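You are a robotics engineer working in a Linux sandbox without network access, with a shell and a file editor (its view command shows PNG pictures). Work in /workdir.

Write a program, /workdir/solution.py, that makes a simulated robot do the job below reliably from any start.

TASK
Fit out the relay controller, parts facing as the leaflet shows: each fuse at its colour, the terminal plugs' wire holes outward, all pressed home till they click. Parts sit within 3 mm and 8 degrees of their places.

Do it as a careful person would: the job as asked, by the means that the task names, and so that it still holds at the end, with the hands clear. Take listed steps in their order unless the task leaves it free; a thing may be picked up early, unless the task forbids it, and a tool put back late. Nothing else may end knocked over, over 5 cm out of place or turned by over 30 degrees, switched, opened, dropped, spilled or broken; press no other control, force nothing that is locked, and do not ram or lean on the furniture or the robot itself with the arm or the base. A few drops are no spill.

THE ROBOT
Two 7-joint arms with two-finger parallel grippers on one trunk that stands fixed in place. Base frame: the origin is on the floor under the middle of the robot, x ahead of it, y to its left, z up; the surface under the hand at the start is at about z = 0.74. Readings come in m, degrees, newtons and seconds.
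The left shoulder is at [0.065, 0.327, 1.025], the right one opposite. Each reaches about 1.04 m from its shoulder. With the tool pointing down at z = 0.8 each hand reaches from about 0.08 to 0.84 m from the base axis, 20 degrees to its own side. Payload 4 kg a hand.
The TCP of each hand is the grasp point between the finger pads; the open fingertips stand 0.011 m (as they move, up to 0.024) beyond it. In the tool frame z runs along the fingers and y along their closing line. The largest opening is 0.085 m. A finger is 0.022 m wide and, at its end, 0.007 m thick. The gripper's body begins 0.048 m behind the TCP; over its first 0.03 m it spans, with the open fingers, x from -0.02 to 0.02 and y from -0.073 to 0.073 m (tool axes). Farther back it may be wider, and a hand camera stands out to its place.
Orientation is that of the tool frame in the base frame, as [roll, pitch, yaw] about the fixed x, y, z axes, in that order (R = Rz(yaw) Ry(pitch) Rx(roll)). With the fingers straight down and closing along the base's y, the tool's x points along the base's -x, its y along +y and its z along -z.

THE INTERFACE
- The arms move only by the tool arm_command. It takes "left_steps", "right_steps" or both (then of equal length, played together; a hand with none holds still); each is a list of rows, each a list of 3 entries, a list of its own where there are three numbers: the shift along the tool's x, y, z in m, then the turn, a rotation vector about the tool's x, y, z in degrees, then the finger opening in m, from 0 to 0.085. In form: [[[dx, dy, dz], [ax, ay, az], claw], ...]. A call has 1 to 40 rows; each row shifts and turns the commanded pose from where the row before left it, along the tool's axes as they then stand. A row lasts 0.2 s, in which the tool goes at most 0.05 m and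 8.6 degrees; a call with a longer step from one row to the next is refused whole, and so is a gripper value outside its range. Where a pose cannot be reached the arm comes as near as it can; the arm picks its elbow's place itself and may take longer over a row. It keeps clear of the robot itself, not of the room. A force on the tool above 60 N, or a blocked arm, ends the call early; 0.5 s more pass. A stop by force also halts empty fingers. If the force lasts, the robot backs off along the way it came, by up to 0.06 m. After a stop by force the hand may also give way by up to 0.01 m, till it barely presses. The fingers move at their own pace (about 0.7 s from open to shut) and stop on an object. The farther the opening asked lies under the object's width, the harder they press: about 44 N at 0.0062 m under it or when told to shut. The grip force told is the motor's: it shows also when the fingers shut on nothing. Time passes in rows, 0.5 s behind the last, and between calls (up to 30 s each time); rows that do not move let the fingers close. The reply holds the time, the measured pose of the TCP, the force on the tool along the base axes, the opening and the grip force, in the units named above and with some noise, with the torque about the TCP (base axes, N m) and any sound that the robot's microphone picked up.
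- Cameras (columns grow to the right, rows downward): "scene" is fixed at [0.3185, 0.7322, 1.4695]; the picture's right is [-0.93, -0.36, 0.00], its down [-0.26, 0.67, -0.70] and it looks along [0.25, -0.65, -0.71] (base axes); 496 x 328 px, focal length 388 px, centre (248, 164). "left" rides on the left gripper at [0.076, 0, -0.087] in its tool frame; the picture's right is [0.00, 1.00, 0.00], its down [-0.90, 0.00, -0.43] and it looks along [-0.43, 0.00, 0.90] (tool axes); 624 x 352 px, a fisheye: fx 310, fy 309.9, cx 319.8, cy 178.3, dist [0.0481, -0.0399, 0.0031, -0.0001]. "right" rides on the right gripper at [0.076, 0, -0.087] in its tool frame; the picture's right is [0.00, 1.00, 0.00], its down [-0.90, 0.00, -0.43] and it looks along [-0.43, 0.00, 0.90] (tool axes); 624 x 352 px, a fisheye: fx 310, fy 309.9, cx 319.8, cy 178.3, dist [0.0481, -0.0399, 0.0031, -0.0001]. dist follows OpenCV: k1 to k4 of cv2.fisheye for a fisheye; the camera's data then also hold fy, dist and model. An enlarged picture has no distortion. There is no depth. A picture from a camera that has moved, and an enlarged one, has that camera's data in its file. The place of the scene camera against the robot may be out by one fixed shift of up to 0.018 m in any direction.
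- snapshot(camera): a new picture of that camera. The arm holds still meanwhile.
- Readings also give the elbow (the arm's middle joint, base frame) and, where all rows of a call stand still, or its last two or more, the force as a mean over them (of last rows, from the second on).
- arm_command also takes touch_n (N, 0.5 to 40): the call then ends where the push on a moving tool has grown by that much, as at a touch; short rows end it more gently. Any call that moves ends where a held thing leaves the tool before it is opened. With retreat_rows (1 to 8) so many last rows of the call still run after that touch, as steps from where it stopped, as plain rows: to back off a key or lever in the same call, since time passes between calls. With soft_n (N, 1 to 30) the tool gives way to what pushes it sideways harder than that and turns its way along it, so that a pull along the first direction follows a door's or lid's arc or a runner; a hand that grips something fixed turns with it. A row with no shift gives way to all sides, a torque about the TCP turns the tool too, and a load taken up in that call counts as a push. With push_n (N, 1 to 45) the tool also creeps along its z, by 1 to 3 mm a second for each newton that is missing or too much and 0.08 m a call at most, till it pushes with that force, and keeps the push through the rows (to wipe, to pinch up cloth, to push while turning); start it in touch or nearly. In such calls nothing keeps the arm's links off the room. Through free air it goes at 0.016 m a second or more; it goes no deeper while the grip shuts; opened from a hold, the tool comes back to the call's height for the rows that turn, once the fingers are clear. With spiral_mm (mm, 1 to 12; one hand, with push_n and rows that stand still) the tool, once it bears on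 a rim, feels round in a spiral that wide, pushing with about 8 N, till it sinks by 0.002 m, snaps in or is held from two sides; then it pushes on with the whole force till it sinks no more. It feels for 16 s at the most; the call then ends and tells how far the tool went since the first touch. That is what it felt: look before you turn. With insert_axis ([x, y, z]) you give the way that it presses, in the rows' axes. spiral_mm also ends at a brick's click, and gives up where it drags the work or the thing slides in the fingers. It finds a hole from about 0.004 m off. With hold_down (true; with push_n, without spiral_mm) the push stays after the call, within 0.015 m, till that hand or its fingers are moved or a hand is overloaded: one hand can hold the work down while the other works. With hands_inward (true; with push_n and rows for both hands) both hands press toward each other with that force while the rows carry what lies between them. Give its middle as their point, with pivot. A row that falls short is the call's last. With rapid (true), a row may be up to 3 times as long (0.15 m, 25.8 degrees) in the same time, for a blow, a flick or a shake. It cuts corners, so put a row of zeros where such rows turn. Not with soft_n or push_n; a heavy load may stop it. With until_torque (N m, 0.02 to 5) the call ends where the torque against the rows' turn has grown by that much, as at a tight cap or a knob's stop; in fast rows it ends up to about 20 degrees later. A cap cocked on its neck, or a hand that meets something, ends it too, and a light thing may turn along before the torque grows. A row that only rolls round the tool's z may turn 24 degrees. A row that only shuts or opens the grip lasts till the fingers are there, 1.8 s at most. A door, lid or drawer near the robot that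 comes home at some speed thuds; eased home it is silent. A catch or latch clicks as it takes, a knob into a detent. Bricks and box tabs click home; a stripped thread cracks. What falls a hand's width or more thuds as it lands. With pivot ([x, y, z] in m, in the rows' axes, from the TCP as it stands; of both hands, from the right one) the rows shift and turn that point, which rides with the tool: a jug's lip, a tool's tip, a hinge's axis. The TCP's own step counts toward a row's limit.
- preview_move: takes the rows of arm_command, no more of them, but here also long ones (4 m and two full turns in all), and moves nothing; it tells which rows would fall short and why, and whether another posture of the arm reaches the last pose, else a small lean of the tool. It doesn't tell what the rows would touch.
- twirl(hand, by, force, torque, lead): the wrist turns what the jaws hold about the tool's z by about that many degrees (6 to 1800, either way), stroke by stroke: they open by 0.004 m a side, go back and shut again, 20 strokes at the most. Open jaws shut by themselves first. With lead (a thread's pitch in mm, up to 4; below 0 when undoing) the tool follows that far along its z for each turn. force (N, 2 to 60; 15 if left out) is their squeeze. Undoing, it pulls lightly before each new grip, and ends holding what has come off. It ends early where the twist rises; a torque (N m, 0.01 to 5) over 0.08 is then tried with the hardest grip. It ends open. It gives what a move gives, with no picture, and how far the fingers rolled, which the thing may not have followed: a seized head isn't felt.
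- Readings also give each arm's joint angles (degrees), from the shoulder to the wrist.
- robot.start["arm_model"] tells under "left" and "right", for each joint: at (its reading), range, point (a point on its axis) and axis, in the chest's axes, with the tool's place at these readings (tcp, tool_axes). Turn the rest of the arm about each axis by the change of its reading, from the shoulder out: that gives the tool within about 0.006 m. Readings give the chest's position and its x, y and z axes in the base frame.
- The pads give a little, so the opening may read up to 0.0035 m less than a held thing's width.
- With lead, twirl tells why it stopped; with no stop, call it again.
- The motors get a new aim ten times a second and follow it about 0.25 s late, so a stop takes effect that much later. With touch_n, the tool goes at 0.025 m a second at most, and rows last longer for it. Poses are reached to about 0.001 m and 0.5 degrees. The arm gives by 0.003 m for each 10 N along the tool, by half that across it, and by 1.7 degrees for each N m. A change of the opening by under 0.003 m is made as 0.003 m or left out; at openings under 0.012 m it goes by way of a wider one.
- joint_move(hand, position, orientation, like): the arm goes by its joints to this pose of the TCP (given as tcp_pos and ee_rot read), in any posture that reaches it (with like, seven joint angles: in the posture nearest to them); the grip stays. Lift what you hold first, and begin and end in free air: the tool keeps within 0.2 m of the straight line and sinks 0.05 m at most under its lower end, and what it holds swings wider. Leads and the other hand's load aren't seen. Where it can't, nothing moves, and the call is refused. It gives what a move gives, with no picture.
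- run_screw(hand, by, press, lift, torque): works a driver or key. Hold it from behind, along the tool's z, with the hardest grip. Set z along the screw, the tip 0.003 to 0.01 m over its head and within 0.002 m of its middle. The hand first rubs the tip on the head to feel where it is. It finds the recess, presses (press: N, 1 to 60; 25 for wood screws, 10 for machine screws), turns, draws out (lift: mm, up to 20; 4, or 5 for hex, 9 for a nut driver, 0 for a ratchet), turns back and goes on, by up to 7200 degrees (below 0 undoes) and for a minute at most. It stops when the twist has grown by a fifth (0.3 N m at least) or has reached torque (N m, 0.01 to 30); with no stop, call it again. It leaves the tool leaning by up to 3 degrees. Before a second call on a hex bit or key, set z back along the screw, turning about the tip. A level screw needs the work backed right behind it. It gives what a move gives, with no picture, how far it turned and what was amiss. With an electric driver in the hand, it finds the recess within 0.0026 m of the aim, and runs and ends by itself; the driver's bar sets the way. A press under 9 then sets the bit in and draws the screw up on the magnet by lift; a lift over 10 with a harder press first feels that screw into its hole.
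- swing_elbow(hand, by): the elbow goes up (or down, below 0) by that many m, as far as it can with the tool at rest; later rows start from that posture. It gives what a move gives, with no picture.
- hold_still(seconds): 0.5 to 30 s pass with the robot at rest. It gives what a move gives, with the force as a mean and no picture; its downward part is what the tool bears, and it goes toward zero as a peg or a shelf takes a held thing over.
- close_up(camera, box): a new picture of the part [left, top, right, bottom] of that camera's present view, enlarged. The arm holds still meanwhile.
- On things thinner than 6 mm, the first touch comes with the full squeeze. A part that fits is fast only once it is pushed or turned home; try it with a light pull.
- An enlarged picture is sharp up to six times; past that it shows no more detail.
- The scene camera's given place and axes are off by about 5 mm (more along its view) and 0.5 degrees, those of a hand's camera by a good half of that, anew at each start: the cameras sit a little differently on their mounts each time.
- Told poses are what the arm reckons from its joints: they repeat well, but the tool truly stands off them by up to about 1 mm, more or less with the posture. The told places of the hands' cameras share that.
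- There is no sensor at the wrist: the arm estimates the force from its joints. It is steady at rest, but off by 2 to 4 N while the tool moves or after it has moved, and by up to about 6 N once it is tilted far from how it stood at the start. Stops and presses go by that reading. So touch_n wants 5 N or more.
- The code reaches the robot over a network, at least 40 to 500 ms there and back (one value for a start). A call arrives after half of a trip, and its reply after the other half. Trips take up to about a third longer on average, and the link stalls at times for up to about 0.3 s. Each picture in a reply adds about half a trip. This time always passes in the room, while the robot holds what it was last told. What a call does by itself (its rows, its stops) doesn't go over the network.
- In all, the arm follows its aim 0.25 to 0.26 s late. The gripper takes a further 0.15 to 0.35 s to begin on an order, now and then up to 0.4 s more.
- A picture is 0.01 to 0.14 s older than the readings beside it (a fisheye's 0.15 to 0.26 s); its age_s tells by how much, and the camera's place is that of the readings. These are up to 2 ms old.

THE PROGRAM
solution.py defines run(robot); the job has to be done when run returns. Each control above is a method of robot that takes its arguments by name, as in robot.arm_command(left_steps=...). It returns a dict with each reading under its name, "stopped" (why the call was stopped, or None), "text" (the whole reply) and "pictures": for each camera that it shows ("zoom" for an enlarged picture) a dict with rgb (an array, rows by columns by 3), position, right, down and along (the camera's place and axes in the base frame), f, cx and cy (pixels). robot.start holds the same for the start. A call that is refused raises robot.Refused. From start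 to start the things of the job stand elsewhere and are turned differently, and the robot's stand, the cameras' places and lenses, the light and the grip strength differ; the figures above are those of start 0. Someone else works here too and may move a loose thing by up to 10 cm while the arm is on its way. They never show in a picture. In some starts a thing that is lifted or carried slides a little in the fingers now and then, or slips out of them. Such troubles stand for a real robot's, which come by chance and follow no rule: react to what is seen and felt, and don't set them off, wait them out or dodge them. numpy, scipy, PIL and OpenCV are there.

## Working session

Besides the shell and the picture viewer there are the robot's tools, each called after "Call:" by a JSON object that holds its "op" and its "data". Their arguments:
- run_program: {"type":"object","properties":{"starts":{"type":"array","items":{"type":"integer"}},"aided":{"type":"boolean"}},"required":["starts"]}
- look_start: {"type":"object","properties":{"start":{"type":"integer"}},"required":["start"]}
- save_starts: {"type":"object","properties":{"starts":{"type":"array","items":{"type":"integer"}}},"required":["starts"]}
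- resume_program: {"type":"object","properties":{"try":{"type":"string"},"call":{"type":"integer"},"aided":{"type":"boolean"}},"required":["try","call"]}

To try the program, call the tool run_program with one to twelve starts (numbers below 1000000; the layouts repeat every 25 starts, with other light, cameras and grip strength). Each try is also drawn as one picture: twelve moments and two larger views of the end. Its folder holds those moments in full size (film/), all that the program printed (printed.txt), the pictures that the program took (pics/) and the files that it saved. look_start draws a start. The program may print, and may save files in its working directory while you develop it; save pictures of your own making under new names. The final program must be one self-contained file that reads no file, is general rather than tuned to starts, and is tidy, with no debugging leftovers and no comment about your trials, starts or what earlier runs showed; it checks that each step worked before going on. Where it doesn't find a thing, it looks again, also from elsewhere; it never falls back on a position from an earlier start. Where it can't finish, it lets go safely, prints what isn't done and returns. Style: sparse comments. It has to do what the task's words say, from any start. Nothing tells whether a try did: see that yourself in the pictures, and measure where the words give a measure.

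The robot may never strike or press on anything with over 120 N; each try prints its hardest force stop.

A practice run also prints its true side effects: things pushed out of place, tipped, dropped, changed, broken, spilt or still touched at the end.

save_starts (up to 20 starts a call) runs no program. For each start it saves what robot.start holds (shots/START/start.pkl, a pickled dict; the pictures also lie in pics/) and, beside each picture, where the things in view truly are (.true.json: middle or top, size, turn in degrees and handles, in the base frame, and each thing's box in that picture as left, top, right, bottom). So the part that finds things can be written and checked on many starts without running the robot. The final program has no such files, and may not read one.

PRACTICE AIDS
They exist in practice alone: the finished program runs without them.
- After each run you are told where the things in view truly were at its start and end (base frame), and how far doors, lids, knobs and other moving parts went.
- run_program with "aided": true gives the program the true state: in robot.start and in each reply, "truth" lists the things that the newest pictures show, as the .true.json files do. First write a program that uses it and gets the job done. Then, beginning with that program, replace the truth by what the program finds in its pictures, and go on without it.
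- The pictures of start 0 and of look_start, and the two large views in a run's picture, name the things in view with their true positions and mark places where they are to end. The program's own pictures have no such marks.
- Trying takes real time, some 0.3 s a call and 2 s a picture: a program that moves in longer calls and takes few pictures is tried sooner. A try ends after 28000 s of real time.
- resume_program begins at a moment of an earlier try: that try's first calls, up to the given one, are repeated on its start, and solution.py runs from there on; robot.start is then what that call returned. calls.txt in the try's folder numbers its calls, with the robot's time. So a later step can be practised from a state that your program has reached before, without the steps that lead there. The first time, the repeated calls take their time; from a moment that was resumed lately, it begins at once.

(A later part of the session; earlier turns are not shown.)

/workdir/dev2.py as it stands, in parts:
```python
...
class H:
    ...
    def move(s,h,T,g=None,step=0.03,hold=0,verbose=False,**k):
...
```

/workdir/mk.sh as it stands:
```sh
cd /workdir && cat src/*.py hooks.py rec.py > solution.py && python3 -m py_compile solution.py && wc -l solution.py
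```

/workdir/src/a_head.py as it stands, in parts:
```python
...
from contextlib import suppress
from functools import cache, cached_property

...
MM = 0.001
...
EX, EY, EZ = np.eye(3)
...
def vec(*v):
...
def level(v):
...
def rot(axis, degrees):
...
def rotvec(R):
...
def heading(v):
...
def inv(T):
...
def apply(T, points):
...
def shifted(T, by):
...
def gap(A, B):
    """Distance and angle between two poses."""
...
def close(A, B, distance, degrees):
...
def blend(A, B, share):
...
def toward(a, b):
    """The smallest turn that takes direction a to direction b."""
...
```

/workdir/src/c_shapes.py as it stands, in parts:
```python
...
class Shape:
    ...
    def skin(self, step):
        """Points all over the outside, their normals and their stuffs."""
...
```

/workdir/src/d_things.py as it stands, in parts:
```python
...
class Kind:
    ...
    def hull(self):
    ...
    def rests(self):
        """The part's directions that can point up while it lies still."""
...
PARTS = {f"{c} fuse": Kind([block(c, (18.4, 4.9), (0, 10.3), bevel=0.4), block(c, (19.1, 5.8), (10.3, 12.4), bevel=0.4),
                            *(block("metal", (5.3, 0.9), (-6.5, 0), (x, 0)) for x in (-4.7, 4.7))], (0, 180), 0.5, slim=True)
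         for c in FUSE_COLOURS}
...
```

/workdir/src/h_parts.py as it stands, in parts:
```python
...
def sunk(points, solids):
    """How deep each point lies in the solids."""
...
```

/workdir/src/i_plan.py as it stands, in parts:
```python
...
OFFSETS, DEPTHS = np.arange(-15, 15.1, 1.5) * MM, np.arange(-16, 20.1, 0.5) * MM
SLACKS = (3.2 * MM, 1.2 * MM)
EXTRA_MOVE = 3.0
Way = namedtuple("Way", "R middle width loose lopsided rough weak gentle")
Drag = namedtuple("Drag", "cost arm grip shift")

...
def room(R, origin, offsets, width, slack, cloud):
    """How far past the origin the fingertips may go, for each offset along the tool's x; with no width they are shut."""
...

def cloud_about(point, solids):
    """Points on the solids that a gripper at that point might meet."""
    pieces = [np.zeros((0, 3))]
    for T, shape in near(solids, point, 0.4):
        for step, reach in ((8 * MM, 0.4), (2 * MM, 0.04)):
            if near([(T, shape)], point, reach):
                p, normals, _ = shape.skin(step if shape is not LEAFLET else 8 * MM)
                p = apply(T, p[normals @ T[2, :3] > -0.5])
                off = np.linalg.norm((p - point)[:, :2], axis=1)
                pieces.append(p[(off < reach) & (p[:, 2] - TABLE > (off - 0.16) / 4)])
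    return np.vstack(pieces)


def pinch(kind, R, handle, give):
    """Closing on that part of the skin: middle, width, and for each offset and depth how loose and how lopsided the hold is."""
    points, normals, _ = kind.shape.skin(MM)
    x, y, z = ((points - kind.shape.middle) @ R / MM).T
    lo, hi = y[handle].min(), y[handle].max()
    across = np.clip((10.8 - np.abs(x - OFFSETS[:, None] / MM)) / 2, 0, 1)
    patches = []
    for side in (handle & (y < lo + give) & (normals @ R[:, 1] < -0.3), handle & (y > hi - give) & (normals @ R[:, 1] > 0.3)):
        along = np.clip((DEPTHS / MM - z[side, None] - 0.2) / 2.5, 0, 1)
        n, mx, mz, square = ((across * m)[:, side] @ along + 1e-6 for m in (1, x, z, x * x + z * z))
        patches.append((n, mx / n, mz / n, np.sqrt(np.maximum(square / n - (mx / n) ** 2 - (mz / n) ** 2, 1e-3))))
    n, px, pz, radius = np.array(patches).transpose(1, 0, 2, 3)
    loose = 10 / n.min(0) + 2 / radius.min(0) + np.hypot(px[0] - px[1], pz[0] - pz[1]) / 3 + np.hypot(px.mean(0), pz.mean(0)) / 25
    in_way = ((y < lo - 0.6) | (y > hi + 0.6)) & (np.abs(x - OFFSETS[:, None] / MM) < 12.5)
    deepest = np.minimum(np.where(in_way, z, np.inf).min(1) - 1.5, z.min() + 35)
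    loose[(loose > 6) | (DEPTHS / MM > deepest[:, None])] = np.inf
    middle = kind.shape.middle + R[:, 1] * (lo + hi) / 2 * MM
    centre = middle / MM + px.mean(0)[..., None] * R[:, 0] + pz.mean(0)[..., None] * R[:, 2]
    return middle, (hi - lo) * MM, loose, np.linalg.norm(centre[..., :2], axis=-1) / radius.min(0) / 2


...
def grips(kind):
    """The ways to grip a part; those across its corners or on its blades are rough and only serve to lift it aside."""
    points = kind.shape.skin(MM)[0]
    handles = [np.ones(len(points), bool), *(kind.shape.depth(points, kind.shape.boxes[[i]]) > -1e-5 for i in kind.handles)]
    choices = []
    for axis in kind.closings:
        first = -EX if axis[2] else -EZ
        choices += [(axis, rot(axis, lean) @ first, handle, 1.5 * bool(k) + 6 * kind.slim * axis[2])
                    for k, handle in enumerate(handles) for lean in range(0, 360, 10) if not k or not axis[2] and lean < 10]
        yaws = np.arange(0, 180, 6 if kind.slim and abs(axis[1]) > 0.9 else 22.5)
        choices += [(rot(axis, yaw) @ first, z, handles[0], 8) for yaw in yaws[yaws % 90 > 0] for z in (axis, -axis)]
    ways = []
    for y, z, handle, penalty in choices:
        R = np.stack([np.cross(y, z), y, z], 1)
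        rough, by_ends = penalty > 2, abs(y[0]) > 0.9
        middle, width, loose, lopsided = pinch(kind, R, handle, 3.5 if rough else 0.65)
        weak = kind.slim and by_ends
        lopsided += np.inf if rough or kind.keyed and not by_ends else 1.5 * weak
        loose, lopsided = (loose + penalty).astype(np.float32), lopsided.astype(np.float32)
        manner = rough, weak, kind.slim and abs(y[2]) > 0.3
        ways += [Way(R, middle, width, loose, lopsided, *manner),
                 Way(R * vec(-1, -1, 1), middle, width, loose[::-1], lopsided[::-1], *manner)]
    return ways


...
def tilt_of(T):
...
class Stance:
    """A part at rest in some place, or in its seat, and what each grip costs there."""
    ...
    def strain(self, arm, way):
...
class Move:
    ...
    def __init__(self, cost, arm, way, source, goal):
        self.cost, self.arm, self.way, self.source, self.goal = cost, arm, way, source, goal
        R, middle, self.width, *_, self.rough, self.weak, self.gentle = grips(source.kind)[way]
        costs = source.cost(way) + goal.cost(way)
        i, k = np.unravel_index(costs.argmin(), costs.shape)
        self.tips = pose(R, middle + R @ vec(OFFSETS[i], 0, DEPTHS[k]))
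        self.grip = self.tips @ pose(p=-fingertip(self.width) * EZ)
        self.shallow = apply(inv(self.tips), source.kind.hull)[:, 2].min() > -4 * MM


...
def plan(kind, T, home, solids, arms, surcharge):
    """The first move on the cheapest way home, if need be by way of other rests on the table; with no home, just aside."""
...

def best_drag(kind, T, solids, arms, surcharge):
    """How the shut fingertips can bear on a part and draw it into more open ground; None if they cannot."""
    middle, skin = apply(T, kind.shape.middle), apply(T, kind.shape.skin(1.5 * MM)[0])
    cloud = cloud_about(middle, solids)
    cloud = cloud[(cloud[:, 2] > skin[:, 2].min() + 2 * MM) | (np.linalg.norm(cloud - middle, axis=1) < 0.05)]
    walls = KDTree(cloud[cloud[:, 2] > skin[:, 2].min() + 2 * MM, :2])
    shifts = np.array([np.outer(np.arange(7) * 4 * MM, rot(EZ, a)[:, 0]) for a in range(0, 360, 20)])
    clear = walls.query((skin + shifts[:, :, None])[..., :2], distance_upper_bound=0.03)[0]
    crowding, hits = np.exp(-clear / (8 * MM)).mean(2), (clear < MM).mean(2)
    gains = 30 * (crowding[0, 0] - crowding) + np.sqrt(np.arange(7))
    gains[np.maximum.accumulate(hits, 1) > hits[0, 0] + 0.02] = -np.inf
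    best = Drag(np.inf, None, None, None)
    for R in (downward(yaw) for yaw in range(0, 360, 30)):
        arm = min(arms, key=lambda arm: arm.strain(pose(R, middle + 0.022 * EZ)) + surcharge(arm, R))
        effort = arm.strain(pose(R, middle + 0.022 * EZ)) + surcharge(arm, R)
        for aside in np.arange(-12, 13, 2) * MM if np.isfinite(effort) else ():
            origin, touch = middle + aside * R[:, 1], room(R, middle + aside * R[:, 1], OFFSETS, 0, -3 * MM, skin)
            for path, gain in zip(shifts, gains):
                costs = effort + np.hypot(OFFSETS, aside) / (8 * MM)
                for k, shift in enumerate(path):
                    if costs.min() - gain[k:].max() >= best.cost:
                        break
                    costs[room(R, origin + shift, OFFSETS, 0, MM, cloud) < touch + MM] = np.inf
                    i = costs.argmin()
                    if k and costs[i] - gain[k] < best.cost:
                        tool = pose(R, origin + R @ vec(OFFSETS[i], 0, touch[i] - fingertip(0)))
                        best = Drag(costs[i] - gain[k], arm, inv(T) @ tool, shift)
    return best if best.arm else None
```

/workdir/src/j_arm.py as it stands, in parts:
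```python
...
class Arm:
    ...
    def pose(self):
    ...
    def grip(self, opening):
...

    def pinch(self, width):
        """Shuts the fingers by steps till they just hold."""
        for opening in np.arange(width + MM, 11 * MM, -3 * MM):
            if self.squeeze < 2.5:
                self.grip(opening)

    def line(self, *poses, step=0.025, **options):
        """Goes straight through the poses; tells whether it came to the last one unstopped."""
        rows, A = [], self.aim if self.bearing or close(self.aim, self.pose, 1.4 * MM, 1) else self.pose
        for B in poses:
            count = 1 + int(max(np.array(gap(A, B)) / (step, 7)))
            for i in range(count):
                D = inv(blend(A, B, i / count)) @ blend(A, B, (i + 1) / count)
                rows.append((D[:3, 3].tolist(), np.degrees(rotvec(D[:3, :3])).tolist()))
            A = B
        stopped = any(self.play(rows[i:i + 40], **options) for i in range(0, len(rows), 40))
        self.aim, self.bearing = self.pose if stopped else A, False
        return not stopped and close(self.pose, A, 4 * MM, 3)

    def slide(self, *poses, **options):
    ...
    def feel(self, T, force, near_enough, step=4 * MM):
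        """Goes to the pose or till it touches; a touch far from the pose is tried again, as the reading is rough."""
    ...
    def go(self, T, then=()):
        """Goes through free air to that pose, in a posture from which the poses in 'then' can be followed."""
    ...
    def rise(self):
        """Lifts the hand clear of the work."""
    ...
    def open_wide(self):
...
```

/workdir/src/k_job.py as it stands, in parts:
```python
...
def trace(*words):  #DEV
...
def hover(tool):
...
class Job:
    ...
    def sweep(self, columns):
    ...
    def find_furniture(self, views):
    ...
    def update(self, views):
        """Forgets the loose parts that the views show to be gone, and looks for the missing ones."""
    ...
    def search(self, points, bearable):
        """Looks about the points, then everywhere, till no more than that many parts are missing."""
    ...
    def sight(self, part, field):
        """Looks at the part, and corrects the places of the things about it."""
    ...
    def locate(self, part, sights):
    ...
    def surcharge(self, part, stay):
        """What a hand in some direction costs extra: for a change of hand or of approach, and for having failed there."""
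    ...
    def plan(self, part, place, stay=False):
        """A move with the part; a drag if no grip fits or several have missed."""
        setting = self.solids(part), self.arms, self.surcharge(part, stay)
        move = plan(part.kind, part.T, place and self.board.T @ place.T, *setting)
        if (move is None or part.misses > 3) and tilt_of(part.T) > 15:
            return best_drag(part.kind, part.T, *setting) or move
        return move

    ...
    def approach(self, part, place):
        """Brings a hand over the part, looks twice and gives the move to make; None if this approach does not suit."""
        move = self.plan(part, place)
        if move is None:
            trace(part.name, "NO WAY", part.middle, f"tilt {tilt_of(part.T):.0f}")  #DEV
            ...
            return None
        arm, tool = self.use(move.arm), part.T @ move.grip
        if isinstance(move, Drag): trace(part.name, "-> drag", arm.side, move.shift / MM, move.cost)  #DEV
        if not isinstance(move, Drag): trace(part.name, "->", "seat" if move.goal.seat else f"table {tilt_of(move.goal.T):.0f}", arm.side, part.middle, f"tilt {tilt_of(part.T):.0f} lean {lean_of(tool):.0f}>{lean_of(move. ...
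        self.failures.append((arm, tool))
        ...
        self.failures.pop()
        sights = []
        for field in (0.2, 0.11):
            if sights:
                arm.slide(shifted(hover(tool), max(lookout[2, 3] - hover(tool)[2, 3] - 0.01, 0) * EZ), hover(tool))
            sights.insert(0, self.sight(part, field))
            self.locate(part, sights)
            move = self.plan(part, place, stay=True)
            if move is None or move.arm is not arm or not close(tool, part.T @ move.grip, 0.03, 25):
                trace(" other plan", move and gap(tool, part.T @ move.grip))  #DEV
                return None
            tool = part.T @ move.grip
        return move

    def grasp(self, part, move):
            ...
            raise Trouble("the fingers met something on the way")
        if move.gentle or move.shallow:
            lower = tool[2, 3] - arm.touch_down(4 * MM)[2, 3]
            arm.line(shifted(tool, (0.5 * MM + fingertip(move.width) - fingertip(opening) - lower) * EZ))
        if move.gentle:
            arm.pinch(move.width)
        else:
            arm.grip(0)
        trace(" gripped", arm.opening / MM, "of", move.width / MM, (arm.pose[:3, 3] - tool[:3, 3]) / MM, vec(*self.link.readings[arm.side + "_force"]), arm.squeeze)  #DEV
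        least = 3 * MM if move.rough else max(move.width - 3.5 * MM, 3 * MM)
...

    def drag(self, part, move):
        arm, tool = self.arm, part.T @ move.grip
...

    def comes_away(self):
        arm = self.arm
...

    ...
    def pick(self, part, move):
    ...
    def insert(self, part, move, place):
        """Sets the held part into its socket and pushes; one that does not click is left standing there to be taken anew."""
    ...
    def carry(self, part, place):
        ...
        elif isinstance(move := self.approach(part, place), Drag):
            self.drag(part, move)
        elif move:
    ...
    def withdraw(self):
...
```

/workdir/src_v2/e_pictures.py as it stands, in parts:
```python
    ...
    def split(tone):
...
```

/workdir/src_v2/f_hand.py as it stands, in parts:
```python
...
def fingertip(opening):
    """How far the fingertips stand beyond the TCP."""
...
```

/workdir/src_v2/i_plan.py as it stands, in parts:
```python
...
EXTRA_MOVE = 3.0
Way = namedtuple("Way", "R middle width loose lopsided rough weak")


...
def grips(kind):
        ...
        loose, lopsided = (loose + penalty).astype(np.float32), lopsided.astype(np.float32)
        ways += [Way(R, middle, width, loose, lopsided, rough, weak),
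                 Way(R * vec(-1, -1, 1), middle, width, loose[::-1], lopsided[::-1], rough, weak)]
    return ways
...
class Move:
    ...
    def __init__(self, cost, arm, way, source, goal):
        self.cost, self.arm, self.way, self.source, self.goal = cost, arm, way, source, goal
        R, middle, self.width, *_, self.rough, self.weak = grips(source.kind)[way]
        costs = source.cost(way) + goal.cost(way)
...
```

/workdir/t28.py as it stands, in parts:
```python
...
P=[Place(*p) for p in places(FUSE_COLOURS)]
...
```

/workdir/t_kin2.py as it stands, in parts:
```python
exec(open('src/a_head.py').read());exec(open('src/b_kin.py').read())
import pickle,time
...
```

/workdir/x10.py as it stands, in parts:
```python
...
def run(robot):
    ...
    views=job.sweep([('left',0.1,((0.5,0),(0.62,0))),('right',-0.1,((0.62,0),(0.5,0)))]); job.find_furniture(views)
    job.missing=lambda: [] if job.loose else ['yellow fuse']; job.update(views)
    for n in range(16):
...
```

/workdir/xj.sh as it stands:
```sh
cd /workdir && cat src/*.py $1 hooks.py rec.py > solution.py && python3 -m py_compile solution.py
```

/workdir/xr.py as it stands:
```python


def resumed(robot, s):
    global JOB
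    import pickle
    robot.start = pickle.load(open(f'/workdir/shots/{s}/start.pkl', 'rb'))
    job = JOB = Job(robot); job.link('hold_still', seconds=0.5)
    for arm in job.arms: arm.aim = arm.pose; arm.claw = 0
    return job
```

```bash
cd /workdir && cat t29.py && python3 - <<'E'
import re
s=open('src/i_plan.py').read()
s=s.replace('Way = namedtuple("Way", "R middle width loose lopsided rough weak gentle")\nDrag = namedtuple("Drag", "cost arm grip shift")','Way = namedtuple("Way", "R middle width loose lopsided rough weak")\nShove = namedtuple("Shove", "cost arm grip shift")')
s=s.replace('''def pinch(kind, R, handle, give):
    """Closing on that part of the skin: middle, width, and for each offset and depth how loose and how lopsided the hold is."""''','''def pinch(kind, R, handle, give):
    """Closing on that part of the skin: middle, width, and for each offset and depth how loose and how lopsided the hold is."""
    # The rounded fingertips ride up over thin blades unless they reach well past them.
    bite = 3 if kind.slim and abs(R[2, 1]) > 0.72 else 0.2''')
s=s.replace("z[side, None] - 0.2) / 2.5","z[side, None] - bite) / 2.5")
s=s.replace('''        manner = rough, weak, kind.slim and abs(y[2]) > 0.3
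        ways += [Way(R, middle, width, loose, lopsided, *manner),
                 Way(R * vec(-1, -1, 1), middle, width, loose[::-1], lopsided[::-1], *manner)]''','''        ways += [Way(R, middle, width, loose, lopsided, rough, weak),
                 Way(R * vec(-1, -1, 1), middle, width, loose[::-1], lopsided[::-1], rough, weak)]''')
s=s.replace("yaws = np.arange(0, 180, 6 if","yaws = np.arange(0, 180, 5 if")
s=s.replace("self.rough, self.weak, self.gentle = grips","self.rough, self.weak = grips")
open('src/i_plan.py','w').write(s)
E
```

```text
exec(open('/workdir/t28.py').read().split('rng=')[0])
rng=np.random.default_rng(int(sys.argv[1])); idx=2
pl=P[idx]; k=PARTS[pl.name]; solids=F+[(B@p.T,PARTS[p.name].shape) for p in P[:idx]]; n=0; m0=0
S="";t00=time.time()
while n<8 and m0<60:
    R=rot(EZ,rng.uniform(0,360))@toward(k.rests[np.abs(k.rests[:,1]).argmax()],EZ); c=apply(B,vec(rng.uniform(-.1,.03),rng.uniform(-.06,.045),0))
    T=pose(R,c-vec(*(R@k.shape.middle)[:2],(k.hull@R[2]).min()-1e-4))
    if sunk(apply(T,k.shape.skin(2*MM)[0]),solids).max()>0: continue
    m=plan(k,T,B@pl.T,solids,job.arms,lambda *a:0); m0+=1
    S+="N" if m is None else "G" if m.gentle else "t"
    if m is not None: continue
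    n+=1; out=''
    for _ in range(3):
        t0=time.time(); d=best_drag(k,T,solids,job.arms,lambda *a:0)
        if d is None: out+=' no drag'; break
        T=shifted(T,d.shift); m=plan(k,T,B@pl.T,solids,job.arms,lambda *a:0); out+=f' {np.round(d.shift[:2]/MM)} {time.time()-t0:.0f}s '+('N' if m is None else 'G' if m.gentle else 't')
        if m: break
    print(m0,np.round(apply(inv(B),c)[:2]*1000),round(heading((inv(B)@T)[:3,0])),out,flush=True)
print("".join(sorted(S)),(time.time()-t00)/m0)
```

```bash
cd /workdir && cat t28.py | head -20 && cat > t30.py <<'E'
exec(open('/workdir/t28.py').read().split('rng=')[0])
rng=np.random.default_rng(int(sys.argv[1])); idx=2
pl=P[idx]; k=PARTS[pl.name]; solids=F+[(B@p.T,PARTS[p.name].shape) for p in P[:idx]]; n=0; m0=0
S="";t00=time.time(); out=[]
while m0<60:
    R=rot(EZ,rng.uniform(0,360))@toward(k.rests[np.abs(k.rests[:,1]).argmax()],EZ); c=apply(B,vec(rng.uniform(-.115,.115),rng.uniform(-.07,.07),0))
    T=pose(R,c-vec(*(R@k.shape.middle)[:2],(k.hull@R[2]).min()-1e-4))
    if sunk(apply(T,k.shape.skin(2*MM)[0]),solids).max()>0: continue
    m=plan(k,T,B@pl.T,solids,job.arms,lambda *a:0); m0+=1
    S+="N" if m is None else "r" if m.rough else "t"
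    if m is None: out.append(f"{np.round(apply(inv(B),c)[:2]*1000)}{round(heading((inv(B)@T)[:3,0]))%180}")
print(*out); print("".join(sorted(S)),(time.time()-t00)/m0)
E
bash mk.sh; (python3 t30.py 1 & python3 t30.py 2; wait)
```

```text
exec(open('/workdir/dl.py').read())
trace=lambda *a:None
class Fake:
    def __init__(s,st): s.start=st
D=survey(28); job=Job(Fake(D['start'])); F=furn(28); B=F[0][0]
P=[Place(*p) for p in places(FUSE_COLOURS)]
rng=np.random.default_rng(int(sys.argv[1]))
for idx,n in eval(sys.argv[2]):
    pl=P[idx]; k=PARTS[pl.name]; solids=F+[(B@p.T,PARTS[p.name].shape) for p in P[:idx]]
    res=[]; t0=time.time()
    while len(res)<n:
        up=k.rests[rng.integers(1,len(k.rests))]
        if k.unrest(pose(toward(up,EZ)))>0.07: continue
        R=rot(EZ,rng.uniform(0,360))@toward(up,EZ); c=apply(B,vec(rng.uniform(-.12,.12),rng.uniform(-.07,.07),0))
        T=pose(R,c-vec(*(R@k.shape.middle)[:2],(k.hull@R[2]).min()-1e-4))
        if sunk(apply(T,k.shape.skin(2*MM)[0]),solids).max()>0: continue
        m=plan(k,T,B@pl.T,solids,job.arms,lambda *a:0)
        res.append('N' if m is None else 'G' if m.gentle else 'R' if m.rough else 'S' if m.goal.seat else 't')
        if m is None: print('   none',pl.name,np.round(apply(inv(B),c)[:2]*1000),round(heading((inv(B)@T)[:3,0])),np.round(up,1))
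    print(idx,pl.name,''.join(sorted(res)),round((time.time()-t0)/n,1),flush=True)
2205 solution.py
[90. 16.]68 [-12. -25.]84 [94. 24.]91 [-53. -34.]80 [-80.   3.]73 [  5. -34.]108 [37.  6.]84 [-40.  70.]99 [-100.   66.]95 [49. 38.]1 [-25.   7.]110 [-67. -34.]85 [ 67. -29.]77
NNNNNNNNNNNNNrrrrrrrrrrrrrrrrrrrtttttttttttttttttttttttttttt 1.582039519151052
[-59. -34.]89 [ 66. -29.]92 [-23. -29.]78 [108. -30.]88 [-79.  63.]116 [-17.  11.]90 [-26.   8.]110 [  3. -27.]59 [-22. -28.]86 [51. 43.]166 [-77. -26.]97 [-43. -34.]120
NNNNNNNNNNNNrrrrrrrrrrrrrrrrrrrrrrrttttttttttttttttttttttttt 1.608827567100525
```

```bash
cd /workdir && head -30 src/a_head.py | grep -E "import" ; python3 - <<'E'
s=open('src/i_plan.py').read()
i=s.index("def best_drag")
s=s[:i]+'''def shoved(kind, T, R, track):
    """Where a part ends when the shut fingertips, turned that way, go along the track."""
    for at, step in zip(track[1:], np.diff(track, axis=0)):
        middle, points = apply(T, kind.shape.middle), apply(T, kind.shape.skin(1.5 * MM)[0])
        met = (np.abs((points - at) @ R[:, :2]) < (11 * MM, 6.5 * MM)).all(1) & (points[:, 2] > at[2])
        if met.any():
            lever = (points[met].mean(0) - middle) * (EX + EY)
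            spin = np.cross(lever, step) / (lever @ lever + (kind.shape.reach / 2) ** 2)
            T = pose(rot(EZ, np.degrees(spin[2])), middle + step - np.cross(spin, lever)) @ shifted(T, -middle)
    return T


def best_shove(kind, T, solids, arms, surcharge):
    """A stroke of the shut fingertips that turns a part and brings it into more open ground; None if there is no room."""
    middle, skin = apply(T, kind.shape.middle), apply(T, kind.shape.skin(1.5 * MM)[0])
    cloud, steps, strokes = cloud_about(middle, solids), np.arange(-36, 37) * 1.5 * MM, []
    for R in (downward(yaw) for yaw in range(0, 360, 15)):
        efforts = {arm: arm.strain(pose(R, middle + 0.022 * EZ)) + surcharge(arm, R) for arm in arms}
        if np.isinf(efforts[arm := min(efforts, key=efforts.get)]):
            continue
        free, touch = (np.array([room(R, middle + y * R[:, 1], steps, 0, SLACKS[1], points) for y in steps]) for points in (cloud, skin))
        for way, aside in product((rot(EZ, a) for a in range(0, 360, 15)), steps[24:49:2]):
            track = np.outer(steps[3:-3], way[:, 0]) + aside * way[:, 1]
            y, x = np.rint(track @ R[:, 1::-1] / (1.5 * MM)).astype(int).T + 36
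            first = np.argmax(touch[y, x] < touch.max() - 0.1 * MM)
            span = slice(max(first - 2, 0), first + 11)
            depth = min(free[y, x][span].min(), middle[2] - skin[:, 2].min() - 0.5 * MM) - 0.5 * MM
            if first > 1 and depth > touch[y, x][span].min() + 3.5 * MM:
                strokes.append((efforts[arm], arm, R, middle + track[span] - depth * EZ))
    walls, best = KDTree(cloud[cloud[:, 2] > skin[:, 2].min() + 2 * MM, :2]), None
    for effort, arm, R, track in strokes[::len(strokes) // 300 + 1]:
        end = shoved(kind, T, R, track)
        crowding = np.exp(-walls.query(apply(end, kind.hull)[:, :2], distance_upper_bound=0.03)[0] / (6 * MM)).mean()
        cost = effort + 12 * crowding - min(gap(end, T)[1], 45) / 8
        if not best or cost < best.cost:
            best = Shove(cost, arm, inv(T) @ pose(R, track[0] + fingertip(0) * EZ), track[-1] - track[0], end)
    return best
'''
s=s.replace('"cost arm grip shift")','"cost arm grip shift end")')
open('src/i_plan.py','w').write(s)

s=open('src/k_job.py').read()
i=s.index("    def drag(self"); j=s.index("    def comes_away")
s=s[:i]+'''    def shove(self, part, move):
        arm, tool = self.arm, part.T @ move.grip
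        self.failures.append((arm, tool))
        arm.grip(0)
        arm.slide(hover(tool))
        if arm.feel(tool, 8, 2 * MM, 5 * MM):
            arm.line(shifted(tool, move.shift), step=2 * MM, touch_n=8)
            part.T, part.placed, part.misses = move.end, False, 0
        trace(" shoved", (arm.pose - tool)[:3, 3] / MM, move.shift / MM, vec(*self.link.readings[arm.side + "_force"]))  #DEV
        arm.line(hover(arm.pose), step=0.012)
        arm.open_wide()
        self.locate(part, [self.sight(part, 0.14)])

'''+s[j:]
s=s.replace("best_drag","best_shove").replace("Drag","Shove").replace("self.drag(","self.shove(").replace("a drag if","a shove if").replace('"-> drag"','"-> shove"')
s=s.replace(' "gentle" * int(move.gentle),','')
s=s.replace('''        if move.gentle or move.shallow:
''','''        if move.shallow:
''').replace('''        if move.gentle:
            arm.pinch(move.width)
        else:
            arm.grip(0)
''','''        arm.grip(0)
''')
open('src/k_job.py','w').write(s)
s=open('src/j_arm.py').read()
i=s.index("    def pinch(self"); j=s.index("    def line(self")
s=s[:i]+s[j:]
open('src/j_arm.py','w').write(s)
s=open('src/a_head.py').read()
if 'product' not in s: s=s.replace("from functools","from itertools import product\nfrom functools",1)
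open('src/a_head.py','w').write(s)
E
head -16 src/a_head.py; cat > t29.py <<'E'
exec(open('/workdir/t28.py').read().split('rng=')[0])
rng=np.random.default_rng(int(sys.argv[1])); idx=2
pl=P[idx]; k=PARTS[pl.name]; solids=F+[(B@p.T,PARTS[p.name].shape) for p in P[:idx]]; n=0; m0=0
while n<8:
    R=rot(EZ,rng.uniform(-25,25)+180*rng.integers(2))@toward(k.rests[np.abs(k.rests[:,1]).argmax()],EZ); c=apply(B,vec(rng.uniform(-.1,.1),rng.uniform(-.07,.07),0))
    T=pose(R,c-vec(*(R@k.shape.middle)[:2],(k.hull@R[2]).min()-1e-4))
    if sunk(apply(T,k.shape.skin(2*MM)[0]),solids).max()>0: continue
    m=plan(k,T,B@pl.T,solids,job.arms,lambda *a:0); m0+=1
    if m is not None: continue
    n+=1; out=''; h=round(heading((inv(B)@T)[:3,0]))
    for _ in range(3):
        t0=time.time(); d=best_shove(k,T,solids,job.arms,lambda *a:0)
        if d is None: out+=' no shove'; break
        g=gap(d.end,T); T=d.end; m=plan(k,T,B@pl.T,solids,job.arms,lambda *a:0); out+=f' {np.round(d.shift[:2]/MM)} {g[0]/MM:.0f}mm {g[1]:.0f}deg {time.time()-t0:.0f}s '+('N' if m is None else 't')
        if m: break
    print(m0,np.round(apply(inv(B),c)[:2]*1000),h,out,flush=True)
E
bash mk.sh; (python3 t29.py 1 & python3 t29.py 2; wait)
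```

```text
from collections import Counter, namedtuple
from contextlib import suppress
from functools import cache, cached_property
import cv2
import numpy as np
from scipy import ndimage
from scipy.optimize import linear_sum_assignment
from scipy.spatial import ConvexHull, KDTree
from scipy.spatial.transform import Rotation
"""Fits fuses, terminal plugs, modules, knob and relays to the relay controller."""
from collections import Counter, namedtuple
from contextlib import suppress
from itertools import product
from functools import cache, cached_property

import cv2
import numpy as np
from scipy import ndimage
from scipy.optimize import linear_sum_assignment
from scipy.spatial import ConvexHull, KDTree
from scipy.spatial.transform import Rotation

MM = 0.001
HANDS = ("left", "right")
EX, EY, EZ = np.eye(3)
2206 solution.py
1 [31.  9.] -112  [-16.   9.] 10mm 48deg 4s t
1 [-71.  63.] -89  [ 9. 16.] 8mm 53deg 5s t
2 [93. 26.] 86  [-13.  13.] 8mm 41deg 5s t
3 [  8. -31.] 101  [ 0. 18.] 10mm 27deg 2s N [ 5. 17.] 9mm 25deg 2s N [  0. -18.] 8mm 26deg 4s t
5 [78. 16.] -93  [16. -9.] 8mm 44deg 4s t
6 [-23.  66.] -73  [ 9. 16.] 6mm 45deg 4s t
8 [ 1. 65.] -84  [  5. -17.] 6mm 53deg 4s t
7 [-99. -33.] -106  [ -5. -17.] 8mm 34deg 3s N [  0. -18.] 12mm 33deg 3s N [  0. -18.] 10mm 20deg 3s N
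10 [-12. -28.] -107  [ 0. 18.] 13mm 22deg 2s N [ 0. 18.] 10mm 27deg 2s N [  5. -17.] 7mm 14deg 2s N
9 [-43. -26.] 71  [ 0. 18.] 11mm 23deg 3s N [  0. -18.] 9mm 28deg 3s N [  0. -18.] 15mm 21deg 3s N
10 [15. 66.] 81  [ 9. 16.] 3mm 45deg 4s t
11 [-58.   9.] 113  [  0. -18.] 8mm 10deg 3s N [  0. -18.] 8mm 12deg 3s N [ 0. 18.] 9mm 6deg 3s N
12 [ 57. -29.] 91  [ 0. 18.] 10mm 37deg 2s N [ 5. 17.] 10mm 40deg 2s t
12 [-89.  67.] -75  [  9. -16.] 7mm 51deg 4s t
13 [-70.  65.] -76  [  9. -16.] 4mm 50deg 4s t
15 [-1. 66.] 90  [  5. -17.] 8mm 51deg 5s t
```

```bash
cd /workdir && python3 - <<'E'
s=open('src/i_plan.py').read()
i=s.index("    walls, best = KDTree")
s=s[:i]+'''    shoves = {}
    for effort, arm, R, track in sorted(strokes[::len(strokes) // 300 + 1], key=lambda stroke: -stroke[0]):
        end = shoved(kind, T, R, track)
        outcome = tuple(np.rint(np.r_[(end - T)[:2, 3] / (6 * MM), rotvec(end[:3, :3] @ T[:3, :3].T)[2] * 5]))
        grip = inv(T) @ pose(R, track[0] + fingertip(0) * EZ)
        shoves[outcome] = Shove(effort - gap(end, T)[1] / 20, arm, grip, track[-1] - track[0], end)

    def worth(shove):
        stance = Stance(kind, shove.end, cloud)
        return shove.cost - 3 * np.log1p(sum(stance.cost(way) is not None for way in range(0, len(grips(kind)), 2)))
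    return min(sorted(shoves.values(), key=lambda shove: shove.cost)[:40], key=worth, default=None)
'''
s=s.replace('''"""A stroke of the shut fingertips that turns a part and brings it into more open ground; None if there is no room."""''','''"""A stroke of the shut fingertips that shoves and turns a part to where more grips fit; None if there is no room."""''')
s=s.replace("first + 11)","first + 13)")
open('src/i_plan.py','w').write(s)
s=open('src/a_head.py').read()
s=s.replace("from itertools import product\nfrom functools import cache, cached_property\n","from functools import cache, cached_property\nfrom itertools import product\n")
open('src/a_head.py','w').write(s)
E
bash mk.sh; (python3 t29.py 1 & python3 t29.py 2; wait)
```

```text
2209 solution.py
1 [31.  9.] -112  [-21.   0.] 8mm 51deg 5s t
1 [-71.  63.] -89  [  5. -20.] 5mm 59deg 9s t
2 [93. 26.] 86  [  5. -20.] 17mm 16deg 6s t
3 [  8. -31.] 101  [  0. -21.] 12mm 23deg 6s t
5 [78. 16.] -93  [  0. -21.] 11mm 54deg 8s t
7 [-99. -33.] -106  [ 0. 21.] 16mm 25deg 5s t
6 [-23.  66.] -73  [ 11. -18.] 6mm 67deg 8s t
9 [-43. -26.] 71  [ 0. 21.] 9mm 20deg 6s t
8 [ 1. 65.] -84  [ 11. -18.] 5mm 70deg 8s t
10 [15. 66.] 81  [  5. -20.] 9mm 64deg 8s t
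10 [-12. -28.] -107  [ 0. 21.] 11mm 23deg 6s t
12 [ 57. -29.] 91  [ 0. 21.] 13mm 22deg 6s t
13 [-70.  65.] -76  [ 0. 21.] 10mm 68deg 8s t
11 [-58.   9.] 113  [ 0. 21.] 11mm 19deg 3s N [ 0. 21.] 11mm 6deg 3s N [  0. -21.] 12mm 13deg 3s N
12 [-89.  67.] -75  [ 5. 20.] 10mm 67deg 8s t
15 [-1. 66.] 90  [11. 18.] 6mm 66deg 8s t
```

```bash
cd /workdir && python3 - <<'E'
s=open('src/i_plan.py').read()
s=s.replace('''        shoves[outcome] = Shove(effort - gap(end, T)[1] / 20, arm,''','''        # A slight liking for one side keeps a run of shoves from going to and fro.
        shoves[outcome] = Shove(effort - gap(end, T)[1] / 20 + 40 * (end - T)[1, 3], arm,''')
open('src/i_plan.py','w').write(s)
E
cat xr.py > x10.py; cat >> x10.py <<'E'
def run(robot):
    job=resumed(robot,4); rng=np.random.default_rng(5)
    views=job.sweep([('left',0.1,((0.5,0),(0.62,0))),('right',-0.1,((0.62,0),(0.5,0)))]); job.find_furniture(views)
    job.missing=lambda: [] if job.loose else ['yellow fuse']; job.update(views)
    for n in range(22):
        try:
            if not job.loose: job.search([job.board.middle],0)
            part=job.loose[0]; part.misses+=1
            trace("AT",apply(inv(job.board.T),part.middle)/MM,heading((inv(job.board.T)@part.T)[:3,0])%180,tilt_of(part.T))
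            move=job.approach(part,None) or job.approach(part,None)
            if isinstance(move,Shove):
                job.shove(part,move); job.arm.rise(); continue
            job.pick(part,move); arm=job.arm; T=arm.pose
            arm.slide(shifted(T,0.1*level(-T[:3,3])),T); trace("CARRIED",arm.opening/MM,arm.squeeze)
            c=apply(job.board.T,vec(rng.uniform(-.09,.02),rng.choice([.009,-.031]),0.016))
            now=T@arm.held; a=(heading(job.board.T[:3,1])+rng.uniform(-20,20)-heading(now[:3,0])+90)%180-90
            P=pose(rot(EZ,a),c)@shifted(now,-apply(now,part.shape.middle)); T=P@inv(arm.held)
            arm.go(shifted(T,0.07*EZ),[T]); arm.feel(T,8,0.01)
            arm.grip(0.03); job.loose.remove(part); arm.rise()
            job.search([c],0)
        except Exception as e:
            trace("EXC",repr(e)); job.arm.rise()
    job.withdraw()
E
bash xj.sh x10.py
```

```text
(no output)
```

Call:
{"op": "resume_program", "data": {"try": "runs/033_start4", "call": 179, "aided": true}}

```text
start 4: the program ran to its end; ended at 1200 s after 298 calls; force stops 0; side effects: none; picture: runs/038_start4/film.png
truly, at the start (base frame, m): red fuse middle [0.63, 0.231, 0.754], turned -90.0 degrees; blue fuse middle [0.5, 0.409, 0.742], turned 75.0 degrees; yellow fuse middle [0.728, -0.001, 0.742], turned -105.0 degrees; green fuse middle [0.657, 0.214, 0.742], turned 67.0 degrees; green terminal plug middle [0.382, 0.224, 0.746], turned 102.0 degrees; green terminal plug middle [0.555, 0.279, 0.756], turned -90.0 degrees; green terminal plug middle [0.481, 0.183, 0.746], turned -106.0 degrees; green terminal plug middle [0.555, 0.183, 0.756], turned -90.0 degrees; blue display module middle [0.492, 0.01, 0.749], turned 121.0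 degrees; purple control module middle [0.541, -0.392, 0.749], turned -23.0 degrees; red radio module middle [0.744, -0.207, 0.754], turned -49.0 degrees; white knob middle [0.812, -0.293, 0.748], turned -140.0 degrees; orange relay middle [0.678, 0.318, 0.75], turned 99.0 degrees; orange relay middle [0.734, 0.255, 0.765], turned -89.0 degrees; orange relay middle [0.735, 0.207, 0.765], turned -89.0 degrees; orange relay middle [0.673, 0.153, 0.75], turned -48.0 degrees
truly, at the end (base frame, m): red fuse middle [0.63, 0.231, 0.754], turned -90.0 degrees; blue fuse middle [0.402, 0.08, 0.742], turned 120.0 degrees; yellow fuse middle [0.617, -0.016, 0.755], turned 0.0 degrees; green fuse middle [0.657, 0.214, 0.742], turned 67.0 degrees; green terminal plug middle [0.382, 0.224, 0.746], turned 102.0 degrees; green terminal plug middle [0.555, 0.279, 0.756], turned -90.0 degrees; green terminal plug middle [0.481, 0.183, 0.746], turned -106.0 degrees; green terminal plug middle [0.555, 0.183, 0.756], turned -90.0 degrees; blue display module middle [0.492, 0.01, 0.749], turned 121.0 degrees; purple control module middle [0.541, -0.392, 0.749], turned -23.0 degrees; red radio module middle [0.744, -0.207, 0.754], turned -49.0 degrees; white knob middle [0.812, -0.293, 0.748], turned -140.0 degrees; orange relay middle [0.678, 0.318, 0.75], turned 99.0 degrees; orange relay middle [0.734, 0.255, 0.765], turned -89.0 degrees; orange relay middle [0.735, 0.207, 0.765], turned -89.0 degrees; orange relay middle [0.673, 0.153, 0.75], turned -48.0 degrees
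```

```bash
cd /workdir && cut -c1-120 runs/038_start4/trace.txt | grep -E "AT |->|shoved|gripped|CARRIED|EXC|NO WAY|other" | head -110
```

```text
 437.3 AT [-77.75   0.35   2.48] 111.19 87.48
 437.3 yellow fuse -> shove right [  0. -21.   0.] -1.41
 456.9  other plan (0.02257290087289444, 76.53608369965369)
 467.4 yellow fuse -> table 87 left [0.61 0.06 0.76] tilt 88 lean 38>37 w 19 cost 40.8  
 473.9  other plan (0.01847421127794889, 159.16362446116207)
 473.9 EXC AttributeError("'NoneType' object has no attribute 'tips'")
 473.9 AT [-7.738e+01  2.000e-02  4.750e+00] 110.95 95.26
 473.9 yellow fuse -> shove left [  0. -21.   0.] -2.21
 491.6  other plan (0.01819324523159258, 159.92243962951855)
 491.6 yellow fuse -> table 87 left [0.61 0.06 0.76] tilt 87 lean 47>47 w 19 cost 41.1  
 510.2  other plan (0.003782660894328754, 50.838635127551356)
 510.2 EXC AttributeError("'NoneType' object has no attribute 'tips'")
 510.2 AT [-7.691e+01  2.000e-02  2.520e+00] 111.26 87.48
 510.2 yellow fuse -> table 87 left [0.61 0.06 0.76] tilt 87 lean 3>3 w 21 cost 44.6 shallow rough
 521.4  other plan (0.0033109311244021436, 41.00464975232002)
 521.4 yellow fuse -> table 87 left [0.61 0.06 0.76] tilt 87 lean 37>37 w 19 cost 40.3  
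 531.0  other plan (0.003127559720808338, 41.01480488548055)
 531.0 EXC AttributeError("'NoneType' object has no attribute 'tips'")
 531.0 AT [-7.694e+01 -6.000e-02  2.590e+00] 111.23 87.47
 531.0 yellow fuse -> shove left [  0. -21.   0.] -1.4
 563.5  shoved [  0.25 -18.61  -0.04] [  0. -21.   0.] [1.7 5.  1. ]
 570.4 AT [-71.86   3.13   2.55] 86.59 87.5
 570.4 yellow fuse -> shove left [ 0. 21.  0.] -0.13
 584.2  other plan (0.05307911476330449, 0.0006904690814602201)
 584.2 yellow fuse -> shove left [  0. -21.   0.] -0.96
 598.5  other plan (0.05316902542628649, 0.000671550368015736)
 598.5 EXC AttributeError("'NoneType' object has no attribute 'tips'")
 602.9 AT [-71.94   2.84   2.47] 86.71 87.55
 602.9 yellow fuse -> shove left [ 0. 21.  0.] -0.13
 608.4  other plan (0.053359868919075286, 0.0006145581080004166)
 608.4 yellow fuse -> shove left [  0. -21.   0.] -0.96
 622.8  other plan (0.05276692468633168, 0.000613551467914817)
 622.8 EXC AttributeError("'NoneType' object has no attribute 'tips'")
 627.2 AT [-71.94   2.84   2.65] 86.95 87.56
 627.2 yellow fuse -> shove left [ 0. 21.  0.] -0.13
 632.6  other plan (0.053038526878379545, 0.0006501765202175884)
 632.6 yellow fuse -> shove left [  0. -21.   0.] -0.96
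 640.7  other plan (0.0525211188521162, 0.0006501787624646075)
 640.7 EXC AttributeError("'NoneType' object has no attribute 'tips'")
 640.7 AT [-72.15   2.96   2.62] 86.97 87.45
 640.7 yellow fuse -> shove left [ 0. 21.  0.] -0.13
 648.6  other plan (0.0522758828527318, 0.0006501832469354472)
 648.6 yellow fuse -> shove left [  0. -21.   0.] -0.97
 676.1  shoved [  2.53 -10.99   0.4 ] [  0. -21.   0.] [3.5 3.2 0.5]
 683.0 AT [-71.49   3.56   2.58] 86.11 87.5
 691.7 yellow fuse -> shove right [ 0. 21.  0.] 0.37
 699.4  other plan (0.05362953436939387, 0.0006525311046392901)
 699.4 yellow fuse -> shove right [  0. -21.   0.] -0.89
 713.9  other plan (0.05263046391337371, 0.0007014528626409544)
 713.9 EXC AttributeError("'NoneType' object has no attribute 'tips'")
 718.4 AT [-71.81   3.51   2.64] 85.91 87.57
 718.4 yellow fuse -> shove right [ 0. 21.  0.] -0.13
 742.5  shoved [-0.51 20.9   0.41] [ 0. 21.  0.] [ 0.7 -3.1  0.4]
 749.9 AT [-75.32   3.46   2.6 ] 89.71 87.5
 749.9 yellow fuse -> shove right [  0. -21.   0.] -1.12
 782.4  shoved [  0.03 -14.16   1.21] [  0. -21.   0.] [1.5 0.7 0.7]
 789.6 AT [-71.37   3.46   2.47] 83.41 87.51
 789.6 yellow fuse -> shove right [  0. -21.   0.] 2.29
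 822.3  shoved [ -0.19 -12.17   1.58] [  0. -21.   0.] [1.3 2.2 0.8]
 829.5 AT [-70.64   4.28   3.62] 80.25 91.73
 829.5 yellow fuse -> shove right [  0. -21.   0.] -1.49
 838.6  other plan (0.05464367084516247, 90.00000000141686)
 838.6 yellow fuse -> shove right [ 0. 21.  0.] 2.61
 850.8  other plan (0.055021148228333094, 0.00068819028369355)
 850.8 EXC AttributeError("'NoneType' object has no attribute 'tips'")
 850.8 AT [-70.96   3.95   2.56] 79.73 87.52
 850.8 yellow fuse -> shove right [  0. -21.   0.] 2.11
 864.8  other plan (0.05394383361905923, 0.0007004764014730619)
 864.8 yellow fuse -> shove right [ 0. 21.  0.] 2.63
 873.1  other plan (0.05390779200459879, 0.0007004774420918409)
 873.1 EXC AttributeError("'NoneType' object has no attribute 'tips'")
 873.1 AT [-70.81   3.88   2.64] 79.68 87.52
 873.1 yellow fuse -> shove right [  0. -21.   0.] 2.11
 887.1  other plan (0.05399620467474166, 0.0006620594882655205)
 887.1 yellow fuse -> shove right [ 0. 21.  0.] 2.62
 895.2  other plan (0.053871414951265476, 0.0006625239485852273)
 895.2 EXC AttributeError("'NoneType' object has no attribute 'tips'")
 895.2 AT [-70.77   3.98   2.45] 79.49 87.52
 895.2 yellow fuse -> shove right [  0. -21.   0.] 2.07
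 922.2  shoved [  0.46 -11.24   3.02] [  0. -21.   0.] [1.8 0.4 0.2]
 929.1 AT [-69.87   3.95   4.13] 74.25 92.6
 929.1 yellow fuse -> shove right [  0. -21.   0.] -1.54
 938.6  other plan (0.00447382734711377, 90.00000000111551)
 953.4 yellow fuse -> shove left [  0. -21.   0.] 2.43
 988.6  shoved [  0.47 -21.    -0.09] [  0. -21.   0.] [ 0.5  0.2 -0.8]
 995.5 AT [-60.16   6.11   2.47] 84.41 87.48
 995.5 yellow fuse -> shove left [  0. -21.   0.] 2.33
1019.6  shoved [ -0.37 -20.57  -0.  ] [  0. -21.   0.] [ 0.2  1.5 -0.3]
1026.7 AT [-49.92   6.49   2.43] 90.16 87.47
1026.7 yellow fuse -> shove left [  0. -21.   0.] -0.92
1059.8  shoved [ -0.27 -21.03   0.17] [  0. -21.   0.] [1.1 0.7 0. ]
1066.7 AT [-38.56   6.39   2.61] 89.34 87.49
1066.7 yellow fuse -> shove left [  0. -21.   0.] -0.81
1099.0  shoved [  0.33 -20.82   0.24] [  0. -21.   0.] [ 0.   1.5 -1. ]
1106.1 AT [-27.07   6.59   2.57] 89.43 87.47
1106.1 yellow fuse -> shove left [  0. -21.   0.] -0.8
1138.7  shoved [ -0.35 -20.69   0.11] [  0. -21.   0.] [-0.5  1.4 -0.1]
1145.8 AT [-15.95   6.55   2.52] 89.38 87.5
1145.8 yellow fuse -> shove left [  0. -21.   0.] -0.82
1177.9  shoved [ 1.000e-02 -2.137e+01 -8.000e-02] [  0. -21.   0.] [ 0.3  1.1 -0.9]
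```

```bash
cd /workdir && grep -n -A8 "^def sunk" src/*.py | cut -d- -f3- ; python3 - <<'E'
s=open('src/i_plan.py').read()
i=s.index("def shoved")
s=s[:i]+'''def stroke(kind, T, R, start, way, solids, cloud):
    """The shut fingertips go on from the start while they have room; tells their travel, the part's pose and how it jams."""
    jam, step = 0, 1.5 * MM * way
    for count in range(120):
        at = start + count * step
        if count % 2 == 0 and room(R, at, np.zeros(1), 0, SLACKS[1], cloud)[0] < 0:
            return
        middle, points = apply(T, kind.shape.middle), apply(T, kind.shape.skin(1.5 * MM)[0])
        met = (np.abs((points - at) @ R[:, :2]) < (11 * MM, 6.5 * MM)).all(1) & (points[:, 2] > at[2])
        if met.any():
            lever = (points[met].mean(0) - middle) * (EX + EY)
            spin = np.cross(lever, step) / (lever @ lever + (kind.shape.reach / 2) ** 2)
            T = pose(rot(EZ, np.degrees(spin[2])), middle + step - np.cross(spin, lever)) @ shifted(T, -middle)
        if count % 4 == 0:
            jam = max(jam, sunk(points[points[:, 2] > at[2]], solids).max())
            yield at - start, T, jam


def best_shove(kind, T, solids, arms, surcharge):
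    """A stroke of the shut fingertips that shoves a part to where grips fit; None if there is no room for one."""
    middle, skin = apply(T, kind.shape.middle), apply(T, kind.shape.skin(1.5 * MM)[0])
    origin = vec(*middle[:2], max(skin[:, 2].min() + 1.2 * MM, skin[:, 2].max() - 6 * MM))
    cloud, strokes = cloud_about(middle, solids, 0.2), []
    for R, slant in product((downward(yaw) for yaw in range(0, 360, 15)), (0, -15, 15)):
        efforts = {arm: arm.strain(pose(R, middle + 0.022 * EZ)) + surcharge(arm, R) for arm in arms}
        arm, way = min(efforts, key=efforts.get), rot(EZ, slant) @ R[:, 1]
        for way in (way, -way) if np.isfinite(efforts[arm]) else ():
            behind = origin - (9 * MM - ((skin - middle) @ R[:, 1] * np.sign(way @ R[:, 1])).min()) * way
            offsets = OFFSETS[np.all([room(R, behind + far * way, OFFSETS, 0, SLACKS[1], cloud) > 0 for far in (0, 0.012)], 0)]
            for start in (behind + offset * R[:, 0] for offset in offsets[::len(offsets) // 4 + 1]):
                grip = inv(T) @ pose(R, start + fingertip(0) * EZ)
                strokes.append((efforts[arm], arm, grip, islice(stroke(kind, T, R, start, way, solids, cloud), 2, None)))
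    strokes, best, ease = sorted(strokes, key=lambda s: s[0])[:40], Shove(np.inf, *[None] * 4), {}
    while strokes and best.cost > 0:
        for effort, arm, grip, course in list(strokes):
            if (reached := next(course, None)) is None:
                strokes = [s for s in strokes if s[3] is not course]
                continue
            shift, end, jam = reached
            outcome = tuple(np.rint(np.r_[(end - T)[:2, 3] / (3 * MM), rotvec(end[:3, :3] @ T[:3, :3].T)[2] * 6]))
            if outcome not in ease:
                stance = Stance(kind, end, cloud[np.linalg.norm(cloud - end[:3, 3], axis=1) < 0.06])
                ease[outcome] = sum(stance.cost(i) is not None for i, w in enumerate(grips(kind)) if end[2, :3] @ w.R[:, 2] < -0.95)
            if (cost := effort / 2 + 2 * min(jam / MM, 3) + 3 - min(ease[outcome], 16) / 2) < best.cost - 0.2:
                best = Shove(cost, arm, grip, shift, end)
    return best if best.arm else None
'''
s=s.replace('def cloud_about(point, solids):\n    """Points on the solids that a gripper at that point might meet."""','def cloud_about(point, solids, fine=0.04):\n    """Points on the solids that a gripper at that point might meet, denser near by."""').replace("(2 * MM, 0.04)):","(2 * MM, fine)):")
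open('src/i_plan.py','w').write(s)
s=open('src/a_head.py').read()
s=s.replace("import product","import islice, product")
open('src/a_head.py','w').write(s)
s=open('src/k_job.py').read()
a='''            sights.insert(0, self.sight(part, field))
            self.locate(part, sights)
            move = self.plan(part, place, stay=True)
            if move is None or move.arm is not arm or not close(tool, part.T @ move.grip, 0.03, 25):
                trace(" other plan", move and gap(tool, part.T @ move.grip))  #DEV
                return None
            tool = part.T @ move.grip
'''
b='''            sights.insert(0, self.sight(part, field))
            self.locate(part, sights)
            if (fresh := self.plan(part, place, stay=True)) and fresh.arm is arm and close(tool, part.T @ fresh.grip, 0.03, 25):
                move, planned = fresh, part.T
            elif not close(planned, part.T, 1.5 * MM, 5):
                trace(" other plan", fresh and gap(tool, part.T @ fresh.grip))  #DEV
                return None
            tool = part.T @ move.grip
'''
assert a in s
s=s.replace(a,b).replace("        sights = []\n        for field in (0.2, 0.11):","        sights, planned = [], part.T\n        for field in (0.2, 0.11):")
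s=s.replace("arm.line(shifted(tool, move.shift), step=2 * MM, touch_n=8)","arm.line(shifted(tool, move.shift), step=4 * MM, touch_n=9)")
s=s.replace("            part.T, part.placed, part.misses = move.end, False, 0\n","            share = np.linalg.norm((arm.pose - tool)[:2, 3]) / np.linalg.norm(move.shift)\n            part.T, part.placed, part.misses = blend(part.T, move.end, share), False, 0\n")
open('src/k_job.py','w').write(s)
E
sed -i 's/^while n<8/while n<7/' t29.py; bash mk.sh; (python3 t29.py 1 & python3 t29.py 2; wait)
```

```text
src/h_parts.py:16:def sunk(points, solids):
    """How deep each point lies in the solids."""
    return np.max([np.full(len(points), -1.0), *(shape.depth(apply(inv(T), points), sole=2 * MM) for T, shape in solids)], 0)


def aligned(T, shape, view):
    """The pose, shifted over the table to where this view shows the shape."""
    def prior(_):
        return lambda P: np.r_[(P[:3, 3] - T[:3, 3]) / (vec(1, 1, 0.05) * MM), rotvec(P[:3, :3] @ T[:3, :3].T) / (1e-4, 1e-4, 2e-3)]
2217 solution.py
1 [31.  9.] -112  [  0. -12.] 10mm 18deg 5s t
2 [93. 26.] 86  [  3. -12.] 9mm 15deg 3s t
1 [-71.  63.] -89  [12. 21.] 18mm 50deg 13s t
5 [78. 16.] -93  [23. -6.] 11mm 61deg 8s t
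6 [-23.  66.] -73  [ 6. 10.] 11mm 8deg 5s t
8 [ 1. 65.] -84  [-12.  -0.] 5mm 17deg 5s N [-12.  -0.] 3mm 8deg 5s N [-12.   3.] 2mm 9deg 4s N
3 [  8. -31.] 101  [   0. -108.] 105mm 14deg 27s t
7 [-99. -33.] -106  [-3. 12.] 10mm 6deg 4s t
10 [-12. -28.] -107  [  0. -60.] 56mm 20deg 14s t
11 [-58.   9.] 113  [ 0. 60.] 56mm 26deg 10s t
9 [-43. -26.] 71  [ 0. 72.] 68mm 18deg 26s t
10 [15. 66.] 81  [-10.   6.] 6mm 16deg 6s N [-12.  -0.] 7mm 26deg 5s N [  0. -66.] 37mm 177deg 31s t
12 [ 57. -29.] 91  [  3. -12.] 9mm 17deg 5s t
13 [-70.  65.] -76  [ 9. 16.] 14mm 31deg 8s t
```

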